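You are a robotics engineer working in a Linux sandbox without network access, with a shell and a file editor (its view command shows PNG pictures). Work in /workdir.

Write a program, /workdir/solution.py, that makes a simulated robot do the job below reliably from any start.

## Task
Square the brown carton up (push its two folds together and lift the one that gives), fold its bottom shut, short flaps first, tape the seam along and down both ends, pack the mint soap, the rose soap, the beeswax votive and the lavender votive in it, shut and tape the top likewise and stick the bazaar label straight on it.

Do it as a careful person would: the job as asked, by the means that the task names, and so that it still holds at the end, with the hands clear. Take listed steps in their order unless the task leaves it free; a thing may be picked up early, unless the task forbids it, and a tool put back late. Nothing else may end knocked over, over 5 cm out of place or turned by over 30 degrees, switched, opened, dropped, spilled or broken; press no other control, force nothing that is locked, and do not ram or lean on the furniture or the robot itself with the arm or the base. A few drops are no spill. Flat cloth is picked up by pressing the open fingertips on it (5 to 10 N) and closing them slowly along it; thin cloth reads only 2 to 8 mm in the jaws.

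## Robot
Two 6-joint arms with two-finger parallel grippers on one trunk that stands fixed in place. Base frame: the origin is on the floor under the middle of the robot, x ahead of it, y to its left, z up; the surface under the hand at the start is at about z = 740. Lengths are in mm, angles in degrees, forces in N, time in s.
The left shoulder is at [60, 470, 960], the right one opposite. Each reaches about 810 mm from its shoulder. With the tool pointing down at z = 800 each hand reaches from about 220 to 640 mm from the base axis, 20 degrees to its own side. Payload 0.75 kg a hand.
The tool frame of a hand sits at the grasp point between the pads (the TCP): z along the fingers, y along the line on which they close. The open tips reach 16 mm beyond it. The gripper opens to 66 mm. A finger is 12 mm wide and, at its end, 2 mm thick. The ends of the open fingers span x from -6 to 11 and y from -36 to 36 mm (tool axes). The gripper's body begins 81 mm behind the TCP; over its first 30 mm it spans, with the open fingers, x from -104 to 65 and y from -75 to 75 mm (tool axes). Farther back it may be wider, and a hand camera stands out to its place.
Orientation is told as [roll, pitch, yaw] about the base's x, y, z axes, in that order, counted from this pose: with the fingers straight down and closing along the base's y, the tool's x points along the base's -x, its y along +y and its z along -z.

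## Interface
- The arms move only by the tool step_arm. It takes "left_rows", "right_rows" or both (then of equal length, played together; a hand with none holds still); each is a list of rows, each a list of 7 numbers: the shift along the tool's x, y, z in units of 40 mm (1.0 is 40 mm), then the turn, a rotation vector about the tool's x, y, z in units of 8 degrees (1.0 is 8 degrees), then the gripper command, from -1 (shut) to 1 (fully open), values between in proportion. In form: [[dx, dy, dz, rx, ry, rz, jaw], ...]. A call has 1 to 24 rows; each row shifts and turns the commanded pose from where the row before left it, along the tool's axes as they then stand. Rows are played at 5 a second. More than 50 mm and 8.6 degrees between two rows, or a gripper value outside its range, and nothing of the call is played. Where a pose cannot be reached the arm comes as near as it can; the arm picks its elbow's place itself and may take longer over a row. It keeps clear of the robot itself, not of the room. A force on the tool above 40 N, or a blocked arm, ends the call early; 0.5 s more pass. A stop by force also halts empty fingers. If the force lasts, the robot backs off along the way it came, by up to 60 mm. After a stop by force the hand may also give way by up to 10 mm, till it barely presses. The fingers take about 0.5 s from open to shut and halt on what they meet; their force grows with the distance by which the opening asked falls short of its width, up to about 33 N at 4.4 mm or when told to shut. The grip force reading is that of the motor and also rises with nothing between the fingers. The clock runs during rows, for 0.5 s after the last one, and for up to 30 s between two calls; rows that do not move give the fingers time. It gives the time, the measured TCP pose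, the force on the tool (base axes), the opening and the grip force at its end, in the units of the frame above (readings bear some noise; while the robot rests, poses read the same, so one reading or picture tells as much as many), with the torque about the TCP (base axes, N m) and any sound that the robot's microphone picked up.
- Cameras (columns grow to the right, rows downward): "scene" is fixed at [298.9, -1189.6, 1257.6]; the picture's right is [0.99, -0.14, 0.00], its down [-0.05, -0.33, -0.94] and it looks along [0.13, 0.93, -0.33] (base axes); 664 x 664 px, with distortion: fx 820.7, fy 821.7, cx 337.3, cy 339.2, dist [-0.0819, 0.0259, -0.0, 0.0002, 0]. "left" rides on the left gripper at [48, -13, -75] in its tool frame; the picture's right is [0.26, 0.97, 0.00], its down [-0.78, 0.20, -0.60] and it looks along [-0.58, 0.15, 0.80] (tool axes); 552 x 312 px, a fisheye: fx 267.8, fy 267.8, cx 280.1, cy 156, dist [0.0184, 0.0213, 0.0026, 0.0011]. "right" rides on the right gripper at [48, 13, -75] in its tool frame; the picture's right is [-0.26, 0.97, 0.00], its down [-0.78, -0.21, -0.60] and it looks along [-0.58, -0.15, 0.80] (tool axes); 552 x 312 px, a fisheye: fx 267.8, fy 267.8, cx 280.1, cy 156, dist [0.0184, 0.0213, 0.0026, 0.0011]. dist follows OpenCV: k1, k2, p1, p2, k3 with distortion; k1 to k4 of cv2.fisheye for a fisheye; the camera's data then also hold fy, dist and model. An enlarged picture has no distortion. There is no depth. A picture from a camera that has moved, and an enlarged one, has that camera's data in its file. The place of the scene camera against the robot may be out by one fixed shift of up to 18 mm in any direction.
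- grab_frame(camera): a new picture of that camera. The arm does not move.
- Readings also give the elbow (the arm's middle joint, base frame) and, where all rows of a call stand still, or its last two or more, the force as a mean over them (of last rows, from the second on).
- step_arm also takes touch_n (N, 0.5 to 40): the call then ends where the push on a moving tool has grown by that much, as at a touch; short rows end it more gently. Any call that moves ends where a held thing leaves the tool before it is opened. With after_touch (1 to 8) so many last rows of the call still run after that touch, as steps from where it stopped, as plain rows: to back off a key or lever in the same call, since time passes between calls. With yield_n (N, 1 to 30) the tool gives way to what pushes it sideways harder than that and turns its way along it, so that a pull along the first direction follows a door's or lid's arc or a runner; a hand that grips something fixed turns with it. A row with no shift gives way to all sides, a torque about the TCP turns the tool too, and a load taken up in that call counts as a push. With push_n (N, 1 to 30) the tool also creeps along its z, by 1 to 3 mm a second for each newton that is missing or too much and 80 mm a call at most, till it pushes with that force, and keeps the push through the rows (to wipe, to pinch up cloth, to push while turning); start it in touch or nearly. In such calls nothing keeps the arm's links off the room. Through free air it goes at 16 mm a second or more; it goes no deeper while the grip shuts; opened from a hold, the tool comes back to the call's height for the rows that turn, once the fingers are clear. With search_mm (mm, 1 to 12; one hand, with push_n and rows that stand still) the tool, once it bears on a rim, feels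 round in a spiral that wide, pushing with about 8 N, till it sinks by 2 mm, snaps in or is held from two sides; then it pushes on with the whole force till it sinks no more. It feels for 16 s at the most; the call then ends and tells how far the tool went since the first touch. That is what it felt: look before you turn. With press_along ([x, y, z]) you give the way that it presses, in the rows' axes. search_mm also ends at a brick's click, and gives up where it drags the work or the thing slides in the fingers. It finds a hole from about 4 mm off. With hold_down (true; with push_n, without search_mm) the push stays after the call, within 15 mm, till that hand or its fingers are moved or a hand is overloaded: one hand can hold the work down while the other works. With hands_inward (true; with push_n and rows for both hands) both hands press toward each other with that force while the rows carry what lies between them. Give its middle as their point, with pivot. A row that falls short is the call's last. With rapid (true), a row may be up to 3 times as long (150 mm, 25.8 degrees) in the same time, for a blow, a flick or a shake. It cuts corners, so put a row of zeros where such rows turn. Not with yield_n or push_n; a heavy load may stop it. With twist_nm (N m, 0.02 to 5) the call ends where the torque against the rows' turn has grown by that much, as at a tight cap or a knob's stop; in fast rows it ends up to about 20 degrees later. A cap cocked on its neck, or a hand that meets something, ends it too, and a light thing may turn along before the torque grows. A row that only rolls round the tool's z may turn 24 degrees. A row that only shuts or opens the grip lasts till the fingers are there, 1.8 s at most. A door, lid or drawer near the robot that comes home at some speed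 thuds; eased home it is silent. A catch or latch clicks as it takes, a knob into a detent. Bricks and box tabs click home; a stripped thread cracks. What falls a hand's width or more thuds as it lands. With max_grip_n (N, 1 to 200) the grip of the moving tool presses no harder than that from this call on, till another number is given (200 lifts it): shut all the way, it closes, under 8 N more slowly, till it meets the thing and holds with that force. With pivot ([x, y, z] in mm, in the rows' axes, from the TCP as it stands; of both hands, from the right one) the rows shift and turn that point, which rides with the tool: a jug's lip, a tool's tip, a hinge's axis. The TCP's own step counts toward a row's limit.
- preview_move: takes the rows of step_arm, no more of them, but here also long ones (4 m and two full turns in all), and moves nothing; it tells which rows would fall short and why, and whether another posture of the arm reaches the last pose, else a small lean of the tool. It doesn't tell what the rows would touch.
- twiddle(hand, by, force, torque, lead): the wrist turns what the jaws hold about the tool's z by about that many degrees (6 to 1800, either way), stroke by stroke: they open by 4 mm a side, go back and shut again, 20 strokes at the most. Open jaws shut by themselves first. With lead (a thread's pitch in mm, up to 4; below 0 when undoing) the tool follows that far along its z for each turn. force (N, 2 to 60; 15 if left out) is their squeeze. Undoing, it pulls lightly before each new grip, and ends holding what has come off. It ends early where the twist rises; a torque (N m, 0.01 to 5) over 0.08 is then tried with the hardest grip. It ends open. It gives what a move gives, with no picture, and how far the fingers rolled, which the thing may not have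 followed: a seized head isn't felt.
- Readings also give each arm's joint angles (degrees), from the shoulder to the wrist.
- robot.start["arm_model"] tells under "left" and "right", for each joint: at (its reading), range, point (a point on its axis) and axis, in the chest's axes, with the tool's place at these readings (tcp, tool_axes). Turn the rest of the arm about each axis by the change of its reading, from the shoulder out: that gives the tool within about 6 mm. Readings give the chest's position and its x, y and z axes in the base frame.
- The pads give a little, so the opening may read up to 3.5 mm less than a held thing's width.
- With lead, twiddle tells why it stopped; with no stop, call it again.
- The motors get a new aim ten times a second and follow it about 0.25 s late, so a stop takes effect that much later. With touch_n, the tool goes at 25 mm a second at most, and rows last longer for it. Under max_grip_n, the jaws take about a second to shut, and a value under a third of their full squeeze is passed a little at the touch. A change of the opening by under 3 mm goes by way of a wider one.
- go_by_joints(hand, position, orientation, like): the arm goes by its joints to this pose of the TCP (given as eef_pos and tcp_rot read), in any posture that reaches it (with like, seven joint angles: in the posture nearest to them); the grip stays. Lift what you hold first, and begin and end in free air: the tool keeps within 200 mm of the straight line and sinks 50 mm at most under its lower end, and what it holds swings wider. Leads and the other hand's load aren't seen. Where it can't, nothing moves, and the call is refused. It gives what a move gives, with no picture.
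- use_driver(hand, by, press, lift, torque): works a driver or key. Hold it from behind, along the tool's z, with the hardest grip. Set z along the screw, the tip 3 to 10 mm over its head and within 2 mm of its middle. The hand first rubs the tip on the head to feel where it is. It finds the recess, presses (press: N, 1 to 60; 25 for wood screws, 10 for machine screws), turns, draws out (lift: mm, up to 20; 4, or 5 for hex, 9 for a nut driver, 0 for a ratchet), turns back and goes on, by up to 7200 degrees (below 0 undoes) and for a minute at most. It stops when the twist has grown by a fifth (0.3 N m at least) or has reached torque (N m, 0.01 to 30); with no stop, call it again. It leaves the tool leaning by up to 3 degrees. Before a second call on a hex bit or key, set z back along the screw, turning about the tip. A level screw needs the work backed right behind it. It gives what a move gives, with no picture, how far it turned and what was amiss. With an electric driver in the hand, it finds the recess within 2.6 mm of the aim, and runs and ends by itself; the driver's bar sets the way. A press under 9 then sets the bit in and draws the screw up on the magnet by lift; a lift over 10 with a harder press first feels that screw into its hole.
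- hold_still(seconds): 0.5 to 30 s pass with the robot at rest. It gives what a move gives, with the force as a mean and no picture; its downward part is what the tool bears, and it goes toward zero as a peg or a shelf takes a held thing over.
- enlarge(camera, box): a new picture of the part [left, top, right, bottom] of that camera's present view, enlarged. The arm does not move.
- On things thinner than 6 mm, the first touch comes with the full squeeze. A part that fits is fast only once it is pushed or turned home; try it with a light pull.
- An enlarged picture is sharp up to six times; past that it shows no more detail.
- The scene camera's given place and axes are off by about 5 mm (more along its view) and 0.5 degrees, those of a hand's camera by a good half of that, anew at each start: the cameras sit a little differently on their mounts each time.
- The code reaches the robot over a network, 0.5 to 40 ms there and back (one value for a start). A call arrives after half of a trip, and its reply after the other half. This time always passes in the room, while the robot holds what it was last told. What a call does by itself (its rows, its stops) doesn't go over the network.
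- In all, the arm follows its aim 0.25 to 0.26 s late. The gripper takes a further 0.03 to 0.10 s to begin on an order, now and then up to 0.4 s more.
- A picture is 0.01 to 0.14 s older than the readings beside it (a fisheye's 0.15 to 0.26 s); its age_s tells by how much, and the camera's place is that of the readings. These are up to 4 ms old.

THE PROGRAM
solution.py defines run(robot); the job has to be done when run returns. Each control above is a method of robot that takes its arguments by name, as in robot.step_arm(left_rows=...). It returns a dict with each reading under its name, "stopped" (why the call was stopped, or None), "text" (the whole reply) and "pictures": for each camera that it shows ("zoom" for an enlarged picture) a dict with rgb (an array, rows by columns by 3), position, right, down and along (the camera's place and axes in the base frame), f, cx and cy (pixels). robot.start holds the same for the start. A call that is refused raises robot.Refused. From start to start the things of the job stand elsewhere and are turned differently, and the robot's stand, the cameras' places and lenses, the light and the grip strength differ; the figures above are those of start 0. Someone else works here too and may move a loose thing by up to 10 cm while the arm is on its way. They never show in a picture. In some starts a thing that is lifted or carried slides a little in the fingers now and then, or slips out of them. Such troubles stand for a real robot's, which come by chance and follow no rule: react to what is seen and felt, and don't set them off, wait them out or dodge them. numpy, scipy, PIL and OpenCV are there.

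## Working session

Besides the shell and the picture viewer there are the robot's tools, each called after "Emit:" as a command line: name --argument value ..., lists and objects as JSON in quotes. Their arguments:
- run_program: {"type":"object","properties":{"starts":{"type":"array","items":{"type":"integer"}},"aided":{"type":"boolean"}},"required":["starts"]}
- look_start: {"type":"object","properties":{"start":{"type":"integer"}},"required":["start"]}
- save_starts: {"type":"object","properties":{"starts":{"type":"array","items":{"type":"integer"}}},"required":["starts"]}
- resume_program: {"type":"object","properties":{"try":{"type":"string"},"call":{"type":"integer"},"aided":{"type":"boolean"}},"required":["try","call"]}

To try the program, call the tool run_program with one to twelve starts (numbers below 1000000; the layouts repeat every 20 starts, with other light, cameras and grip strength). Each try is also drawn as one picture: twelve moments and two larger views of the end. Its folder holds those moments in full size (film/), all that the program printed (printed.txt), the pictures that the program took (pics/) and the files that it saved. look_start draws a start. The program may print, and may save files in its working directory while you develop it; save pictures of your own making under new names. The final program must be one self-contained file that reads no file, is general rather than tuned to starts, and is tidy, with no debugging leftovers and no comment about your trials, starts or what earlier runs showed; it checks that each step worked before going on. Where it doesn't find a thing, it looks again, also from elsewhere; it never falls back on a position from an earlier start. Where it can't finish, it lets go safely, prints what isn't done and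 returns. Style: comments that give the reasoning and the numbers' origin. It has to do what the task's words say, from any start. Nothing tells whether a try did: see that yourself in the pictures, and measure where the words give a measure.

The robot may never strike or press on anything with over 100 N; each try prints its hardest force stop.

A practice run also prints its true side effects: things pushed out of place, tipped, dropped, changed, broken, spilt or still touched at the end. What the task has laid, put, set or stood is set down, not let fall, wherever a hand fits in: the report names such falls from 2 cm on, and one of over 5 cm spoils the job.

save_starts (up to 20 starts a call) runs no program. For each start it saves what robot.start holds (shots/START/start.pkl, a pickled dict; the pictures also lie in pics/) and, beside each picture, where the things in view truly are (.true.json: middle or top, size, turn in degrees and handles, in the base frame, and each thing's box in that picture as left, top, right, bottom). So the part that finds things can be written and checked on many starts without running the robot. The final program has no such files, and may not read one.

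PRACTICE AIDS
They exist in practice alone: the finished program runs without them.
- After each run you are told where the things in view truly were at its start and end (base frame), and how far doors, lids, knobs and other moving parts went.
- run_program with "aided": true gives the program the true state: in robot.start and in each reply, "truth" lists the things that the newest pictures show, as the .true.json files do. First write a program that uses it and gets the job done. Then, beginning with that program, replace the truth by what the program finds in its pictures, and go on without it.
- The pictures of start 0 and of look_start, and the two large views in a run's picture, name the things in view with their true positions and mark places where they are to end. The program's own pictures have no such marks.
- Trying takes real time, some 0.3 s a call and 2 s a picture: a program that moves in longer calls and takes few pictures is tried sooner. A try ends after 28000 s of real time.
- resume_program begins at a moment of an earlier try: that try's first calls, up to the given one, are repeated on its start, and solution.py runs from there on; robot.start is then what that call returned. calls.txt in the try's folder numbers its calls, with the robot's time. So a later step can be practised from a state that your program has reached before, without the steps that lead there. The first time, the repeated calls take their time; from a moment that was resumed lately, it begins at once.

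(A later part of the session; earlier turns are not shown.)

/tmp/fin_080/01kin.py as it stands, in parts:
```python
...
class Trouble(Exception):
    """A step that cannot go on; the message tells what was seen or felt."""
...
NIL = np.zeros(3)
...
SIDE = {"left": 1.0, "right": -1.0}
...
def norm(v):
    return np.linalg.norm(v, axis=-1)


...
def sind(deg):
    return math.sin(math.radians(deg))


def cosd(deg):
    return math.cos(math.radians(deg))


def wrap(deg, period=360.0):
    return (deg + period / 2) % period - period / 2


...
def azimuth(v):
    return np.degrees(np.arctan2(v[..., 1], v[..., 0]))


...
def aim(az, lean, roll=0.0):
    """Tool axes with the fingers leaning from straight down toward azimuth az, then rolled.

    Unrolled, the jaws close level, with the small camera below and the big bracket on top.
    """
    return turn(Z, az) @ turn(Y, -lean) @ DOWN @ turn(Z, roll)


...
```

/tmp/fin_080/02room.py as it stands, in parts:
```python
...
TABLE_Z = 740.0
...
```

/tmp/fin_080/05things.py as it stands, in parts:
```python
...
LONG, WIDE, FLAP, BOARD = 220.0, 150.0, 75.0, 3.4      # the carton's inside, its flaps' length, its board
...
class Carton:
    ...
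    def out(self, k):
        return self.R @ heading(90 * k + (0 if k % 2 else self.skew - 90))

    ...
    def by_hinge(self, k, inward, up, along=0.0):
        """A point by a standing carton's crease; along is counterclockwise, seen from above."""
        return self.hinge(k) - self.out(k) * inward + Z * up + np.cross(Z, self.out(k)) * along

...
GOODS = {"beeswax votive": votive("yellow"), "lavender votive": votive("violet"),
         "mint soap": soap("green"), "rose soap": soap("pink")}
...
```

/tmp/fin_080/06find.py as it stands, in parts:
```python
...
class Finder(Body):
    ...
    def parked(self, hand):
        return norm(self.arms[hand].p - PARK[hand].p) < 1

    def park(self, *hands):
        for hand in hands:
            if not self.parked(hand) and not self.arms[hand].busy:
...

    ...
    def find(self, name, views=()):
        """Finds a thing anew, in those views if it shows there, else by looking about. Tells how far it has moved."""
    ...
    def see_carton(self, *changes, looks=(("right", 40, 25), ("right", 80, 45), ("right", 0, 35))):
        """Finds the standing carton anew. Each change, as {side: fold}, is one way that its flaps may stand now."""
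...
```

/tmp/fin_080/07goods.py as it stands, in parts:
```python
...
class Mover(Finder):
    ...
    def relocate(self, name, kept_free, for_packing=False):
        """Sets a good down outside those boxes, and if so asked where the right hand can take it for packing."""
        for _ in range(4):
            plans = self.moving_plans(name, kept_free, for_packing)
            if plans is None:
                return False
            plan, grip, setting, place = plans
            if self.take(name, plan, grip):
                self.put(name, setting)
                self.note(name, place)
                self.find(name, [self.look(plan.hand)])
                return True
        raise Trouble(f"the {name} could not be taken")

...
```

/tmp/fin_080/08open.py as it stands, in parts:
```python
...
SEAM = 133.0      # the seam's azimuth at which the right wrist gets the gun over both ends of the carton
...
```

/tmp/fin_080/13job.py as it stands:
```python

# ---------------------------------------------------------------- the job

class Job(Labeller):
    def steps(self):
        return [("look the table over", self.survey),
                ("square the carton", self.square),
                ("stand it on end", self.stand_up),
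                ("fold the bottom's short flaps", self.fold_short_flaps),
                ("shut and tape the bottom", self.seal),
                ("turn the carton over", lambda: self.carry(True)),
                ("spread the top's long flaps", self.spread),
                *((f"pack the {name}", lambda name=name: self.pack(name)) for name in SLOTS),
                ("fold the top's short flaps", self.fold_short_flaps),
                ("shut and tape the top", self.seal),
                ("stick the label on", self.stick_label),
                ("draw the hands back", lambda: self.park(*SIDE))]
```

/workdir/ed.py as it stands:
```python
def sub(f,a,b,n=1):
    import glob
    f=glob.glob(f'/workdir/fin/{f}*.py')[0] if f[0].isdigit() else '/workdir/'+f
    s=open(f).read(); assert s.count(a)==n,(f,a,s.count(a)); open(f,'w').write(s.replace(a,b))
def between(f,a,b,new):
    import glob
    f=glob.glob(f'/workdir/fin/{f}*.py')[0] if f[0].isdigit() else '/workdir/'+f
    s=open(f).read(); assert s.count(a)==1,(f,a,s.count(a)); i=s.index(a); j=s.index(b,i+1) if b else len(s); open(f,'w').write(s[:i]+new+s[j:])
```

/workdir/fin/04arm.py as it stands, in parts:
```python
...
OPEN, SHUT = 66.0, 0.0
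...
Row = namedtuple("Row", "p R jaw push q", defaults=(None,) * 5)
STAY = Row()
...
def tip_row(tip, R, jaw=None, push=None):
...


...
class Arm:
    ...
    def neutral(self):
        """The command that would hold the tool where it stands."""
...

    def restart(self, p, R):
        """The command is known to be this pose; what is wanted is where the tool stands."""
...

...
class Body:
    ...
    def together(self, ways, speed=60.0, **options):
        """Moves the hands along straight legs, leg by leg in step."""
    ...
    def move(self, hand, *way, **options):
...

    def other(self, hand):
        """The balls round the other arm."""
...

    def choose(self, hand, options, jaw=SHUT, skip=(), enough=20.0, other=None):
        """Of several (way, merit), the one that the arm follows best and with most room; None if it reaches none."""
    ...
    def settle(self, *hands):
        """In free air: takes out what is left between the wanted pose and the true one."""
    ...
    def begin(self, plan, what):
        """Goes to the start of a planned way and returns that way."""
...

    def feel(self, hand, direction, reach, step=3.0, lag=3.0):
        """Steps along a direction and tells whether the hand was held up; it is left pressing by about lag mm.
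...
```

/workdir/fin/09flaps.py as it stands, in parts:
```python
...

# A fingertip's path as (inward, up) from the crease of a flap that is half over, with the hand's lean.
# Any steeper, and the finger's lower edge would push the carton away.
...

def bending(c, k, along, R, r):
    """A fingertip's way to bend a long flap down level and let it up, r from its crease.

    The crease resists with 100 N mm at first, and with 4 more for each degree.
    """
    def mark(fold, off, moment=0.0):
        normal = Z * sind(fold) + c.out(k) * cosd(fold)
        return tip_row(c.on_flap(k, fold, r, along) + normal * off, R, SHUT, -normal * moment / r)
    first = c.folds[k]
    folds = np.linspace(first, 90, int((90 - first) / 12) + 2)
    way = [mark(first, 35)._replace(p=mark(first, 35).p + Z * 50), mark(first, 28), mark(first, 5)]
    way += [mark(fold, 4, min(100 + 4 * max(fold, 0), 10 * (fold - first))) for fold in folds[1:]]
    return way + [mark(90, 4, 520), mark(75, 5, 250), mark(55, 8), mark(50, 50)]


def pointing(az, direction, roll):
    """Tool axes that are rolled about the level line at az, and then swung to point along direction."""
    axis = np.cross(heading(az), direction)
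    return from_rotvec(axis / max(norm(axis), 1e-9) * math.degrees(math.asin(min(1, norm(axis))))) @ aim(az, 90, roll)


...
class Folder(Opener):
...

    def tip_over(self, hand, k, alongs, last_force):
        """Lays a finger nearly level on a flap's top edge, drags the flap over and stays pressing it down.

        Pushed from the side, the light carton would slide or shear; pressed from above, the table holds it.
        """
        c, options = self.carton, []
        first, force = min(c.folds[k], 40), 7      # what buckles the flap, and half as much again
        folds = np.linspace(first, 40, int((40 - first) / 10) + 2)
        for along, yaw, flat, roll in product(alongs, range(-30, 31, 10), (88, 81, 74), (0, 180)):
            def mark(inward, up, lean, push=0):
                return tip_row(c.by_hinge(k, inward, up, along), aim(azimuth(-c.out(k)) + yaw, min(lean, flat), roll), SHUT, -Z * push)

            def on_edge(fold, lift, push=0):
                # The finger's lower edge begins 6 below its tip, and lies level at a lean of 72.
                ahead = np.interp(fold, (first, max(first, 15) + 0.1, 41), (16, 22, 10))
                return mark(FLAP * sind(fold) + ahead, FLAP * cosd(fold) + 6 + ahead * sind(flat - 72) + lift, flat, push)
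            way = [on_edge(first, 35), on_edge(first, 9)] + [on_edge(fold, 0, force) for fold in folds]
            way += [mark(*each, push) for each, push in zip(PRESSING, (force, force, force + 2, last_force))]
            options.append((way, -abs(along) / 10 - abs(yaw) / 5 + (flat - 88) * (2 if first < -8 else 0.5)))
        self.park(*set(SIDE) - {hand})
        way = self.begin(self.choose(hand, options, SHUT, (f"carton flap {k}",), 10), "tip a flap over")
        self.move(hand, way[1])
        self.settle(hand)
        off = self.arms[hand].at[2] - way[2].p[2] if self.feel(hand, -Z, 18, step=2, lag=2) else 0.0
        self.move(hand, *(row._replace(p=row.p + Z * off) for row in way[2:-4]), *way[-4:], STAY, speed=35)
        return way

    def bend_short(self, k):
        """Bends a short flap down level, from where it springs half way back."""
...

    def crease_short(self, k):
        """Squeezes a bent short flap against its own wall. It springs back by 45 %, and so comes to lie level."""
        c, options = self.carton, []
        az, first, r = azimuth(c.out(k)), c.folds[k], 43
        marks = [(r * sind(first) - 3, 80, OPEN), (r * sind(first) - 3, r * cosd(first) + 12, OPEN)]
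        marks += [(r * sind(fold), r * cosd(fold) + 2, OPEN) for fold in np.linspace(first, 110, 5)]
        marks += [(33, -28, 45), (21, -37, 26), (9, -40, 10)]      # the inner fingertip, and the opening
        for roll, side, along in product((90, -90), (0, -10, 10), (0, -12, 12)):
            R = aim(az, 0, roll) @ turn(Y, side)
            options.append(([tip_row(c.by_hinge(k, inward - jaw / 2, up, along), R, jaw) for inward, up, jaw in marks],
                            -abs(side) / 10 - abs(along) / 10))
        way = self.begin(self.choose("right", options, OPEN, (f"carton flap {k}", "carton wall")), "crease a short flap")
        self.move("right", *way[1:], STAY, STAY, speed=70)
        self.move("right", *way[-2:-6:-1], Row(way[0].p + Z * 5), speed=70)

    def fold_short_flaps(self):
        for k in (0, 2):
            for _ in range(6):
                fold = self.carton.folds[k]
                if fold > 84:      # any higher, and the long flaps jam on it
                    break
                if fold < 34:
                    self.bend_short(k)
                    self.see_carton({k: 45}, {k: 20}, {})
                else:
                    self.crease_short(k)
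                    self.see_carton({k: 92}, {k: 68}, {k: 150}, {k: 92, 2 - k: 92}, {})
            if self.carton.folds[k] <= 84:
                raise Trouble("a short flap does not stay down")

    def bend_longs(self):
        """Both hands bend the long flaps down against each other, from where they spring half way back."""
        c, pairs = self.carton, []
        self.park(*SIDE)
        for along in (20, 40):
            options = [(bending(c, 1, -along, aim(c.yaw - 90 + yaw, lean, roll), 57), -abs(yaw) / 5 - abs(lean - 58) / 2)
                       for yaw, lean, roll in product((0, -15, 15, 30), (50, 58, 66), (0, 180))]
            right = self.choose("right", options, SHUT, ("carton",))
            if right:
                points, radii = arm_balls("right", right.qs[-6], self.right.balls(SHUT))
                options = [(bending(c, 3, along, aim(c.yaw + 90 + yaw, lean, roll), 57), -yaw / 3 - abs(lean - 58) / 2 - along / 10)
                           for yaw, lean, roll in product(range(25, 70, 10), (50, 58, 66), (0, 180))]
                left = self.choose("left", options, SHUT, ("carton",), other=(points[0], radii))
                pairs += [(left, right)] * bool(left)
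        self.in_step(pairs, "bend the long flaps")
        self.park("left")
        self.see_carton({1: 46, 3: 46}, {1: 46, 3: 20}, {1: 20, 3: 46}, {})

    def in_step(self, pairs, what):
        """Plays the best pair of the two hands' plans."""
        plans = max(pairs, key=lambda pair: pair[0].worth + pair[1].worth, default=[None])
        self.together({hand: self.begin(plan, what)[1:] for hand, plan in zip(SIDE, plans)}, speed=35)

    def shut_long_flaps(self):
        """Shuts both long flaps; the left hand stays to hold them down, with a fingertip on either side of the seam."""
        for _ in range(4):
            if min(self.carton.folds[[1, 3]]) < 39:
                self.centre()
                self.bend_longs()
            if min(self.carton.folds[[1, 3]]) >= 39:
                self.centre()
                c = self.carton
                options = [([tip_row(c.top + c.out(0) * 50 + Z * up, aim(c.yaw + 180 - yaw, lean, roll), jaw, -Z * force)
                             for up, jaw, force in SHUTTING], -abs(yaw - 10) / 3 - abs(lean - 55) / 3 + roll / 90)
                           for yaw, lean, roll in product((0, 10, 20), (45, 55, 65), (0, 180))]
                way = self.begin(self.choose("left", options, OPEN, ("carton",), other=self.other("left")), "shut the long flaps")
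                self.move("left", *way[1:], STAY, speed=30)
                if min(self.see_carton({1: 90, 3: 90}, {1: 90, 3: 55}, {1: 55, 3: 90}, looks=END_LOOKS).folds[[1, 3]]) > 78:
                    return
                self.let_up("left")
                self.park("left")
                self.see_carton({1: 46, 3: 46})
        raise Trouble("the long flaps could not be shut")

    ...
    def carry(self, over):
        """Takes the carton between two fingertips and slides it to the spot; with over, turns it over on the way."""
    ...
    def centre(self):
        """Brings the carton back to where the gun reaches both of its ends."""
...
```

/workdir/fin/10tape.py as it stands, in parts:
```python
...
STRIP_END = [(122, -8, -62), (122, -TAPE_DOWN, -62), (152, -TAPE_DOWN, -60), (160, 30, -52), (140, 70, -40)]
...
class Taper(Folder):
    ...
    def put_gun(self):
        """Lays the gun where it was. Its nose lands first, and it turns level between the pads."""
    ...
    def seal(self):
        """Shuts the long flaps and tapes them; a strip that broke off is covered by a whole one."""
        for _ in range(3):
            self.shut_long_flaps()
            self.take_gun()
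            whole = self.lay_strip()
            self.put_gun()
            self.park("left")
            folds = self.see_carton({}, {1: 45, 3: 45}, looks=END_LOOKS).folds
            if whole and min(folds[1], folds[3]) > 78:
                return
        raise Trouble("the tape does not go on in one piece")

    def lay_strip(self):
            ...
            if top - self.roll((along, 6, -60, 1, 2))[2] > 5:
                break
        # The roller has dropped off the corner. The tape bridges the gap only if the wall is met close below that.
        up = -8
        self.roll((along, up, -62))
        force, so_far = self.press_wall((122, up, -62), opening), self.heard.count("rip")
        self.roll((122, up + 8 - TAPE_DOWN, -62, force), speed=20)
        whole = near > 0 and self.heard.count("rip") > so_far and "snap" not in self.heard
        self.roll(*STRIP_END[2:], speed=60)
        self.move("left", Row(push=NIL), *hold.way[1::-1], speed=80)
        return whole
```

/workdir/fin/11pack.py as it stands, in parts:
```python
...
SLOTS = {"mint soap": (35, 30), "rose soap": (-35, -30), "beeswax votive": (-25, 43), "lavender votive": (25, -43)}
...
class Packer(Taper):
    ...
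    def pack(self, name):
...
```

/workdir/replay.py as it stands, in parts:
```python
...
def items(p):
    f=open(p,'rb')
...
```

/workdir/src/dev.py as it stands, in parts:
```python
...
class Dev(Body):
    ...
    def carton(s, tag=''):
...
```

```bash
cd /workdir; python3 - <<'E'
from ed import *
between('09',"# A fingertip's path as",'END_LOOKS','''# A fingertip's paths as (inward, up) from the crease of a flap that is half over, with the hand's lean.
# PRESSING is for a hand that comes from outside and has to clear the crease, PULLING for one from across the carton.
PRESSING = [(62, 50, 74), (62, 34, 66), (60, 18, 58), (58, 4, 52)]
PULLING = [(43, 30, 32), (51, 16, 24), (54, 1, 18)]
# Two fingertips press the bent long flaps down along their arcs: (above the seam, opening, force).
SHUTTING = [(100, OPEN, 0), (52, OPEN, 0), (32, OPEN, 6), (18, 52, 13), (6, 42, 20), (2, 40, 26)]
''')
between('09','def bending','def pointing','''def gathering(c, k, along, R, inward):
    """A fingertip's way to push a long flap that leans outward in by so much, and back; that takes under 3 N."""
    outside = 52 * sind(c.folds[k]) / cosd(c.folds[k])
    marks = (outside - 35, 100, 0), (outside - 30, 52, 0), (outside - 4, 52, 0), (inward, 50, 3), (inward, 50, 3), (-25, 55, 0), (-35, 105, 0)
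    return [tip_row(c.by_hinge(k, far, up, along), R, SHUT, -c.out(k) * force) for far, up, force in marks]


''')
between('09','    def tip_over','    def crease_short','''    def tip_over(self, k):
        """Lays a finger nearly level on a flap's top edge and drags the flap over; it springs half way back.

        Pushed from the side, the light carton would slide or shear; pressed from above, the table holds it.
        """
        c, hand, options = self.carton, "right" if k else "left", []
        first, force = min(c.folds[k], 40), 10 if k % 2 else 7      # what buckles a flap that wide, and half as much again
        folds = np.linspace(first, 40, int((40 - first) / 10) + 2)
        for along, yaw, flat, roll in product((0,) if k % 2 else (0, -15, 15), range(-30, 31, 10), (88, 81, 74), (0, 180)):
            def mark(inward, up, lean, push=0):
                return tip_row(c.by_hinge(k, inward, up, along), aim(azimuth(-c.out(k)) + yaw, lean, roll), SHUT, -Z * push)

            def on_edge(fold, lift, push=0):
                # The finger's lower edge begins 6 below its tip, and lies level at a lean of 72.
                ahead = np.interp(fold, (first, max(first, 15) + 0.1, 41), (16, 22, 10))
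                return mark(FLAP * sind(fold) + ahead, FLAP * cosd(fold) + 6 + ahead * sind(flat - 72) + lift, flat, push)
            way = [on_edge(first, 35), on_edge(first, 9)] + [on_edge(fold, 0, force) for fold in folds]
            way += [mark(*each, force + more) for each, more in zip(PRESSING, (0, 0, 2, 4))]
            options.append((way, -abs(along) / 10 - abs(yaw) / 5 + (flat - 88) * (2 if first < -8 else 0.5)))
        self.park(*set(SIDE) - {hand})
        way = self.begin(self.choose(hand, options, SHUT, (f"carton flap {k}",), 10), "tip a flap over")
        self.move(hand, way[1])
        self.settle(hand)
        off = self.arms[hand].at[2] - way[2].p[2] if self.feel(hand, -Z, 18, step=2, lag=2) else 0.0
        if not self.move(hand, *(row._replace(p=row.p + Z * off) for row in way[2:-4]), *way[-4:], STAY, speed=35, may_stop=True):
            self.move(hand, *(row._replace(push=NIL) for row in way[-2:-4:-1]))
        self.move(hand, way[-4]._replace(push=NIL), Row(way[-4].p + Z * 55), speed=60)
        self.park("left")

    def hook_over(self, k):
        """Does as tip_over for a flap that the hand reaches from across the carton; the finger's slope draws it in."""
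        c, options = self.carton, []
        first = min(c.folds[k], 40)
        for yaw, slant, roll in product(range(-30, 31, 10), (50, 44), (0, 180)):
            def mark(inward, up, lean, push=0):
                return tip_row(c.by_hinge(k, inward, up), aim(azimuth(c.out(k)) + yaw, lean, roll), SHUT, -Z * push)

            def on_edge(fold, lift, push=0):      # with the fingertip 22 beyond it
                return mark(FLAP * sind(fold) - 22, FLAP * cosd(fold) + 6 - 22 * sind(72 - slant) + lift, slant, push)
            way = [on_edge(first, 45), on_edge(first, 10)]
            way += [on_edge(fold, 0, 8) for fold in np.linspace(first, 48, int((48 - first) / 10) + 2)]
            options.append((way + [mark(*each, push) for each, push in zip(PULLING, (10, 12, 14))], -abs(yaw) / 5 + (slant - 50) / 2))
        self.park("left")
        way = self.begin(self.choose("right", options, SHUT, (f"carton flap {k}", f"carton flap {4 - k}"), 10), "hook a flap over")
        self.move("right", way[1])
        self.move("right", *way[2:], STAY, speed=35)
        self.move("right", *(row._replace(push=NIL) for row in way[-2:-4:-1]), Row(way[-3].p + Z * 70), speed=60)

''')
sub('09','''                    self.bend_short(k)
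''','''                    self.centre(k > 0)
                    self.tip_over(k)
''')
sub('09','''                    self.centre(k > 0)
''','''                    if k and self.carton.yaw % 360 > SEAM + 6:      # the right wrist could not follow
                        self.centre()
''')
between('09','    def bend_longs','    def in_step','''    def gather(self):
        """Both hands push the spread long flaps upright against each other."""
        for inward in (16, 26, 34):
            c, pairs = self.carton, []
            if min(c.folds[[1, 3]]) > -9:
                return
            self.park(*SIDE)
            for along in (20, 40):
                options = [(gathering(c, 1, -along, aim(c.yaw - 90 + yaw, lean, roll), inward), -abs(yaw) / 5 - abs(lean - 60) / 2)
                           for yaw, lean, roll in product((0, -15, 15, 30), (52, 60, 68), (0, 180))]
                right = self.choose("right", options, SHUT, ("carton",))
                options = [(gathering(c, 3, along, aim(c.yaw + 90 + yaw, lean, roll), inward), -yaw / 3 - abs(lean - 60) / 2 - along / 10)
                           for yaw, lean, roll in product(range(25, 70, 10), (52, 60, 68), (0, 180))]
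                left = self.choose("left", options, SHUT, ("carton",))
                pairs += [(left, right)] * bool(left and right)
            self.in_step(pairs, "push the long flaps upright")
            self.park("left")
            self.see_carton({1: 5, 3: 5}, {1: 15, 3: -15}, {1: -15, 3: 15})

    def bend_long_flaps(self):
        """Bends both long flaps till they stay so far over that two fingertips can press them down together."""
        self.gather()
        for k, bend in ((1, self.tip_over), (3, self.hook_over)):
            for _ in range(3):
                if self.carton.folds[k] < 40:
                    if norm((self.carton.p - self.spot)[:2]) > 55 or abs(wrap(self.carton.yaw - SEAM)) > 20:
                        self.centre()
                    bend(k)
                    self.see_carton({k: 46}, {k: 20}, {})

''')
sub('09','''            if min(self.carton.folds[[1, 3]]) < 39:
                self.centre()
                self.bend_longs()
            if min(self.carton.folds[[1, 3]]) >= 39:
''','''            self.bend_long_flaps()
            if min(self.carton.folds[[1, 3]]) > 33:
''')
sub('09','''        for _ in range(4):
            self.bend_long_flaps()''','''        for _ in range(3):
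            self.bend_long_flaps()''')
sub('10','''        self.roll(*STRIP_END[2:], speed=60)
''','''        self.roll(*STRIP_END[2:], speed=60)
        if self.heard.rfind("snap") <= self.heard.rfind("rip"):      # the carton is not let go while it hangs on the tape
            self.roll((120, 130, -30), speed=60)
''')
open('fin/13job.py','w').write('''

# ---------------------------------------------------------------- the job

class Job(Labeller):
    def steps(self):
        """The job's steps in their order. Each begins from what is seen, and so may be begun again."""
        return [("look the table over", self.survey),
                ("square the carton", self.square),
                ("stand it on end", self.stand_up),
                ("fold the bottom's short flaps", self.fold_short_flaps),
                ("shut and tape the bottom", self.seal),
                ("turn the carton over", self.turn_over),
                ("spread the top's long flaps", self.spread),
                *((f"pack the {name}", lambda name=name: self.pack(name)) for name in SLOTS),
                ("fold the top's short flaps", self.fold_short_flaps),
                ("shut and tape the top", self.seal),
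                ("stick the label on", self.stick_label),
                ("draw the hands back", lambda: self.park(*SIDE))]

    def turn_over(self):
        for _ in range(3):
            if self.carton.folds[5] > 45:
                return
            self.centre()
            self.carry(True)
        raise Trouble("the carton is not turned over")

    def let_go(self):
        """Lifts the hands off what they touch, sets down what they hold, and draws them back."""
        for hand, arm in reversed(self.arms.items()):      # the gun's tape tears while the left hand still presses
            if not self.parked(hand):
                arm.restart(*arm.neutral())
                self.move(hand, Row(arm.p + Z * np.clip(TABLE_Z + 330 - arm.p[2], 0, 110)), may_stop=True)
        if self.held == "tape gun":
            self.put_gun()
        elif self.held in GOODS:
            self.put_aside()
        self.park(*SIDE)

    def look_again(self):
        """Finds the carton and the loose things as a mishap has left them."""
        for name in self.places:
            if len(self.places[name]) == 3:
                self.find(name)
        if self.carton and self.carton.R[2, 2] > 0.9:
            self.see_carton({}, {1: 46, 3: 46})

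    def attempt(self, step):
        """Does a step, and after a mishap begins it again, twice at the most."""
        for again in (True, True, False):
            try:
                return step()
            except Trouble:
                if not again:
                    raise
                self.let_go()
                self.look_again()


def run(robot):
    job = Job(robot)
    steps = job.steps()
    try:
        while steps:
            job.attempt(steps[0][1])
            steps.pop(0)
    except Trouble as trouble:
        print(f"Stopped, because {trouble}. Not done: {'; '.join(what for what, _ in steps)}.")
        try:
            job.let_go()
        except Trouble as trouble:
            print(f"The hands stay where they are, because {trouble}.")
    else:
        print("The carton is packed, taped and labelled.")
''')
E
sed -n 1,59p fin/07goods.py
```

```text
# ---------------------------------------------------------------- moving the goods

PACKING_LEANS = 26, 30      # steeper, the hand does not reach the carton's floor; flatter, it meets the rim
HANDOVER = vec(335, 65, TABLE_Z)      # beside the carton, where both hands reach well
# The hand's lean forward and sideways, its azimuth against the thing's yaw, and how far past the middle it grips.
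Grip = namedtuple("Grip", "lean side turn beyond")


def is_soap(name):
    return "soap" in name


def holding(name, place, grip, rise=0.0):
    """The tool's pose as it grips a good at a place: across a soap's width, or round a votive's upper half."""
    R = turn(Z, place[2] + grip.turn) @ turn(X, grip.side) @ aim(0, grip.lean)
    return Row(level(place, TABLE_Z + (24 if is_soap(name) else 30) + rise) + heading(place[2] + grip.turn) * grip.beyond, R)


def footprint(boxes):
    """Points round the edges of boxes, seen from above."""
    ring = np.array([a + (b - a) * t for a, b in zip(SQUARE, np.roll(SQUARE, -1, 0)) for t in np.arange(0, 1, 0.1)])
    return np.vstack([box.p + (np.clip(ring / norm(ring)[:, None] if box.round else ring, -1, 1) * box.half[:2]) @ box.R.T[:2]
                      for box in boxes])


def apart(points, boxes):
    """The least level distance from each of the points to the upright boxes."""
    return np.min([box_gaps(box._replace(half=box.half + Z * 1000), points) for box in boxes], 0)


class Mover(Finder):
    """Picks the goods up and sets them down."""

    def grip_plan(self, hand, name, leans, odd=False, place=None):
        """(plan, grip) for taking a good with that hand, or (None, None) if the hand finds no room.

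        Odd grips lean sideways, go off a soap's middle and open the jaws less, to get by other things.
        """
        options, jaw = {}, 59 if odd else OPEN
        turns, beyond = ((90, -90), (0, -16, 16)) if is_soap(name) else (range(-180, 180, 10 if odd else 15), (0,))
        for grip in product(leans, range(-30, 31, 10) if odd else (0,), turns, beyond if odd else (0,)):
            row = holding(name, self.places[name] if place is None else place, grip := Grip(*grip))
            if norm(row.p - row.R[:, 2] * HAND - shoulder(hand)) < UPPER + FORE:
                way = [Row(row.p - row.R[:, 2] * 35 + Z * 40, row.R, jaw), row, Row(row.p + Z * 60, row.R)]
                options[grip] = way, -abs(grip.lean - 26) / 6 - abs(grip.side) / 4 - abs(grip.beyond) / 8
        plan = self.choose(hand, options.values(), jaw, (name,), 12)
        if plan is None or plan.gap < (-4 if odd else 3) or plan.worth < -25:
            return None, None
        return plan, next(grip for grip, (way, _) in options.items() if way is plan.way)

    def grip_plans(self, name):
        """The hands' ways to take a good: the plain ones, best first, and then the odd ones."""
        for leans, odd in ((15, 28, 40), False), (range(0, 65, 8), True):
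            found = [pair for hand in SIDE if (pair := self.grip_plan(hand, name, leans, odd))[0]]
            yield from sorted(found, key=lambda pair: -pair[0].worth)

    def take(self, name, plan, grip):
```

```bash
cd /workdir && ls && wc -l fin/*.py
```

```text
__pycache__
all.py
an.py
both.py
cks
dev.py
dry.py
ed.py
exp.py
fin
fl.py
flib.py
fp.py
gunx.py
last.sh
lay.py
layouts.pkl
lb.py
lib.py
mk.sh
mont.py
pics
pk.py
replay.py
runs
shots
solution.py
sq.py
src
start0
tp.py
ut.py
x0.py
x1.py
x2.py
   160 fin/01kin.py
    98 fin/02room.py
   254 fin/03see.py
   293 fin/04arm.py
   158 fin/05things.py
   169 fin/06find.py
   153 fin/07goods.py
   272 fin/08open.py
   220 fin/09flaps.py
   190 fin/10tape.py
    85 fin/11pack.py
    81 fin/12label.py
    75 fin/13job.py
  2208 total
```

```bash
cd /workdir && cat all.py dev.py mk.sh last.sh ed.py
```

```text
@guarded
def run(b):
    steps=b.steps(); first=getattr(b,'done',0)
    for i,(what,step) in list(enumerate(steps))[first:]:
        b.stage=what; step(); b.done=i+1; b.__dict__.pop('gun_fit',None)
        if i in (1,3,4,6,10,11,12): b.tell(what)
        if i in (4,10,12,13): b.snap(what[-6:].replace(' ',''),b.carton.p+Z*20,200)
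        b.save(str(i))
traced('lay_strip',lambda s,a,r:r)
traced('press_wall',lambda s,a,r:r)
traced('feel',lambda s,a,r:r) if 0 else 0
_roll=Dev.roll
def _r(s,*m,**k):
    h=len(s.heard); w=_roll(s,*m,**k); s.tr=getattr(s,'tr',[])+[(s.n,m[-1],w.round(),s.right.opening,s.heard[h:].strip())]; pickle.dump(s.tr,open('tape.pkl','wb')); return w
Dev.roll=_r


import pickle, base64, time, zlib
np.set_printoptions(suppress=True, linewidth=200, precision=1)
LOG = open('log.txt', 'w'); REC = open('rec.pkl', 'wb'); VIEWS = open('views.pkl', 'wb')
def log(*a): print(*a, file=LOG, flush=True)
Base = [c for c in list(globals().values()) if isinstance(c, type) and issubclass(c, Body)][-1]
class Dev(Base):
    def __init__(s, robot):
        s.n = 0; s.truth = {}; s.fresh = set(); s.stage = ''; s.t = 0
        for t in robot.start.get('truth') or []: s.truth[t['name']] = t
        super().__init__(robot)
    def call(s, name, **k):
        s.n += 1
        r = super().call(name, **k); s.t = r.get('t', s.t)
        pickle.dump((s.n, name, k, {a: x for a, x in r.items() if a not in ('pictures', 'arm_model', 'text')}), REC); REC.flush()
        if r.get('pictures'): s.fresh = set(t['name'] for t in r.get('truth') or [])
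        for t in r.get('truth') or []: s.truth[t['name']] = t
        if set((r.get('heard') or 'rip').split(', ')) - {'rip'}: log(f'  [{s.n}] heard', r['heard'])
        if r.get('stopped'): log(f'  [{s.n}] STOP', r['stopped'][:80])
        if name == 'grab_frame' and k['camera'] != 'scene':
            h = k['camera']
            pickle.dump(dict(n=s.n, stage=s.stage, hand=h, pic=r['pictures'][h], truth=copy.deepcopy(s.truth), fresh=s.fresh,
                             arms={a.hand: (a.reading, a.opening, np.concatenate(a.errors)) for a in s.arms.values()}), VIEWS); VIEWS.flush()
        return r
    def fit_carton(s, *a):
        f = super().fit_carton(*a); log(f'   [{s.n}] see', f.x.round()[:8], round(f.share, 2), f.count); return f
    def begin(s, plan, what):
        if plan and (plan.gap < 3 or plan.worth < -16 or what.startswith('set')):
            z = plan.way[0].R[:, 2]; log(f'   [{s.n}] {plan.hand} {what}: gap {plan.gap:.0f} worth {plan.worth:.0f} az {azimuth(z):.0f} lean {np.degrees(np.arccos(-z[2])):.0f}')
        return super().begin(plan, what)
    def save(s, tag):
        """checkpoint for resume"""
        d = {k: v for k, v in s.__dict__.items() if k not in ('robot', 'arms', 'left', 'right', 'room', 'views')}
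        plain = lambda v: ('Carton', v.__dict__) if isinstance(v, Carton) else ('Box', tuple(v)) if isinstance(v, Box) else ('Errors', tuple(v)) if isinstance(v, Errors) else ('Row', tuple(v)) if isinstance(v, Row) else ('', v)
        state = ({k: plain(v) for k, v in d.items()}, {n: [plain(x) for x in bs] for n, bs in s.room.items()}, {h: {k: plain(v) for k, v in a.__dict__.items()} for h, a in s.arms.items()})
        open(f'ck_{s.n}_{tag}.txt', 'w').write(base64.b64encode(zlib.compress(pickle.dumps(state))).decode())
    def load(s, text):
        def full(kind, v):
            if kind == 'Carton': c = Carton.__new__(Carton); c.__dict__.update(v); return c
            return globals()[kind](*v) if kind else v
        d, room, arms = pickle.loads(zlib.decompress(base64.b64decode(text)))
        s.__dict__.update({k: full(*v) for k, v in d.items()}); s.room.clear(); s.room.update({n: [full(*x) for x in bs] for n, bs in room.items()})
        for h, a in s.arms.items(): a.__dict__.update({k: full(*v) for k, v in arms[h].items()}); a.read(s.robot.start)
    def snap(s, name, centre, half=230):
        if not hasattr(s, 'scene'): s.scene = {k: v for k, v in s.call('grab_frame', camera='scene')['pictures']['scene'].items() if k != 'rgb'}
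        c = s.scene; d = centre - vec(*c['position']); d = vec(d @ c['right'], d @ c['down'], d @ c['along']); px = d[:2] / d[2] * c['f'] + vec(c['cx'], c['cy'])
        r = min(c['f'] * half / norm(d), 331); px = np.clip(px, r, 663 - r)
        im = s.call('enlarge', camera='scene', box=[int(a) for a in (*(px - r), *(px + r))])['pictures']['zoom']['rgb']
        cv2.imwrite(f's{s.n:03d}_{name}.jpg', np.asarray(im)[..., ::-1])
    def tell(s, tag=''):
        T = s.truth; g = lambda n, k='now': T.get('brown carton ' + n, {}).get(k, np.nan)
        log(f'[{s.n}] t={s.t:.0f} {tag} | inside', np.array(g('inside', 'centre')), g('inside', 'yaw'), 'tilt', g('inside', 'tilt'), 'walls', [g(n + ' wall') for n in ('left', 'right', 'back')],
            'bottom', [g(n + ' bottom flap') for n in ('left', 'right', 'front', 'back')], 'top', [g(n + ' top flap') for n in ('left', 'right', 'front', 'back')])
def guarded(f):
    def run(robot):
        b = Dev(robot)
        if STATE: b.load(STATE)
        try: f(b)
        except Trouble as e: log(f'[{b.n}] TROUBLE', b.stage, e); b.snap('trouble', vec(420, -200, 820), 380)
        except Exception: import traceback; log(traceback.format_exc()[-900:])
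    return run
def guninfo(b, tag=''):
    t = b.truth['red tape gun']; a = b.right; p, R = b.gun; f = getattr(b, 'gun_fit', None)
    log(f'[{b.n}] gun', tag, 'fresh', 'red tape gun' in b.fresh, 'true in tool', a.axes.T @ (vec(*t['centre']) - a.at), 'fit', p, f and (f.x, round(f.share, 2), f.count), 'o', a.opening)
    log('     ', {k: v for k, v in t.items() if k not in ('name', 'box')})
def traced(name,fmt):
    f=getattr(Dev,name)
    def g(s,*a,**k):
        h=len(s.heard); r=f(s,*a,**k); log(f'    [{s.n}]',name,fmt(s,a,r),s.heard[h:].count('rip') if name!='lay_strip' else ''); return r
    setattr(Dev,name,g)
def unfolded(b,v):
    c=b.carton; s,u=np.meshgrid(np.arange(-200,200,.5),np.arange(-60,60,.5))
    P=c.top+np.clip(s,-113.4,113.4)[...,None]*c.R[:,0]+u[...,None]*c.R[:,1]-Z*np.maximum(np.abs(s)-113.4,0)[...,None]
    px=v.pixels(P).astype(np.float32); im=cv2.remap(v.rgb[...,::-1],px[...,0],px[...,1],cv2.INTER_CUBIC)
    for x in range(-180,201,20): cv2.putText(im,str(x),((x+200)*2-10,10),0,.3,(0,0,0))
    return im
#!/bin/bash
# mk.sh exp.py [checkpoint file]
(cat fin/*.py dev.py; echo "STATE = '$([ -n "$2" ] && cat $2)'"; cat $1) > solution.py; python3 -m py_compile solution.py && echo ok $2
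#!/bin/bash
rm -f pics/a.png; N=$(ls runs | tail -1 | cut -c1-3); date +%H:%M
for D in $(ls -dv runs/${N}_*); do echo "## $D" $(tail -1 $D/calls.txt | cut -c1-30); tail -${T:-200} $D/log.txt | cut -c1-${W:-220}; tail -4 $D/printed.txt | cut -c1-200; done
ls runs/${N}_*/s[0-9]*.jpg >/dev/null 2>&1 && python3 mont.py pics/a.png ${1:-4} ${2:-480} runs/${N}_*/s[0-9]*.jpg
def sub(f,a,b,n=1):
    import glob
    f=glob.glob(f'/workdir/fin/{f}*.py')[0] if f[0].isdigit() else '/workdir/'+f
    s=open(f).read(); assert s.count(a)==n,(f,a,s.count(a)); open(f,'w').write(s.replace(a,b))
def between(f,a,b,new):
    import glob
    f=glob.glob(f'/workdir/fin/{f}*.py')[0] if f[0].isdigit() else '/workdir/'+f
    s=open(f).read(); assert s.count(a)==1,(f,a,s.count(a)); i=s.index(a); j=s.index(b,i+1) if b else len(s); open(f,'w').write(s[:i]+new+s[j:])
```

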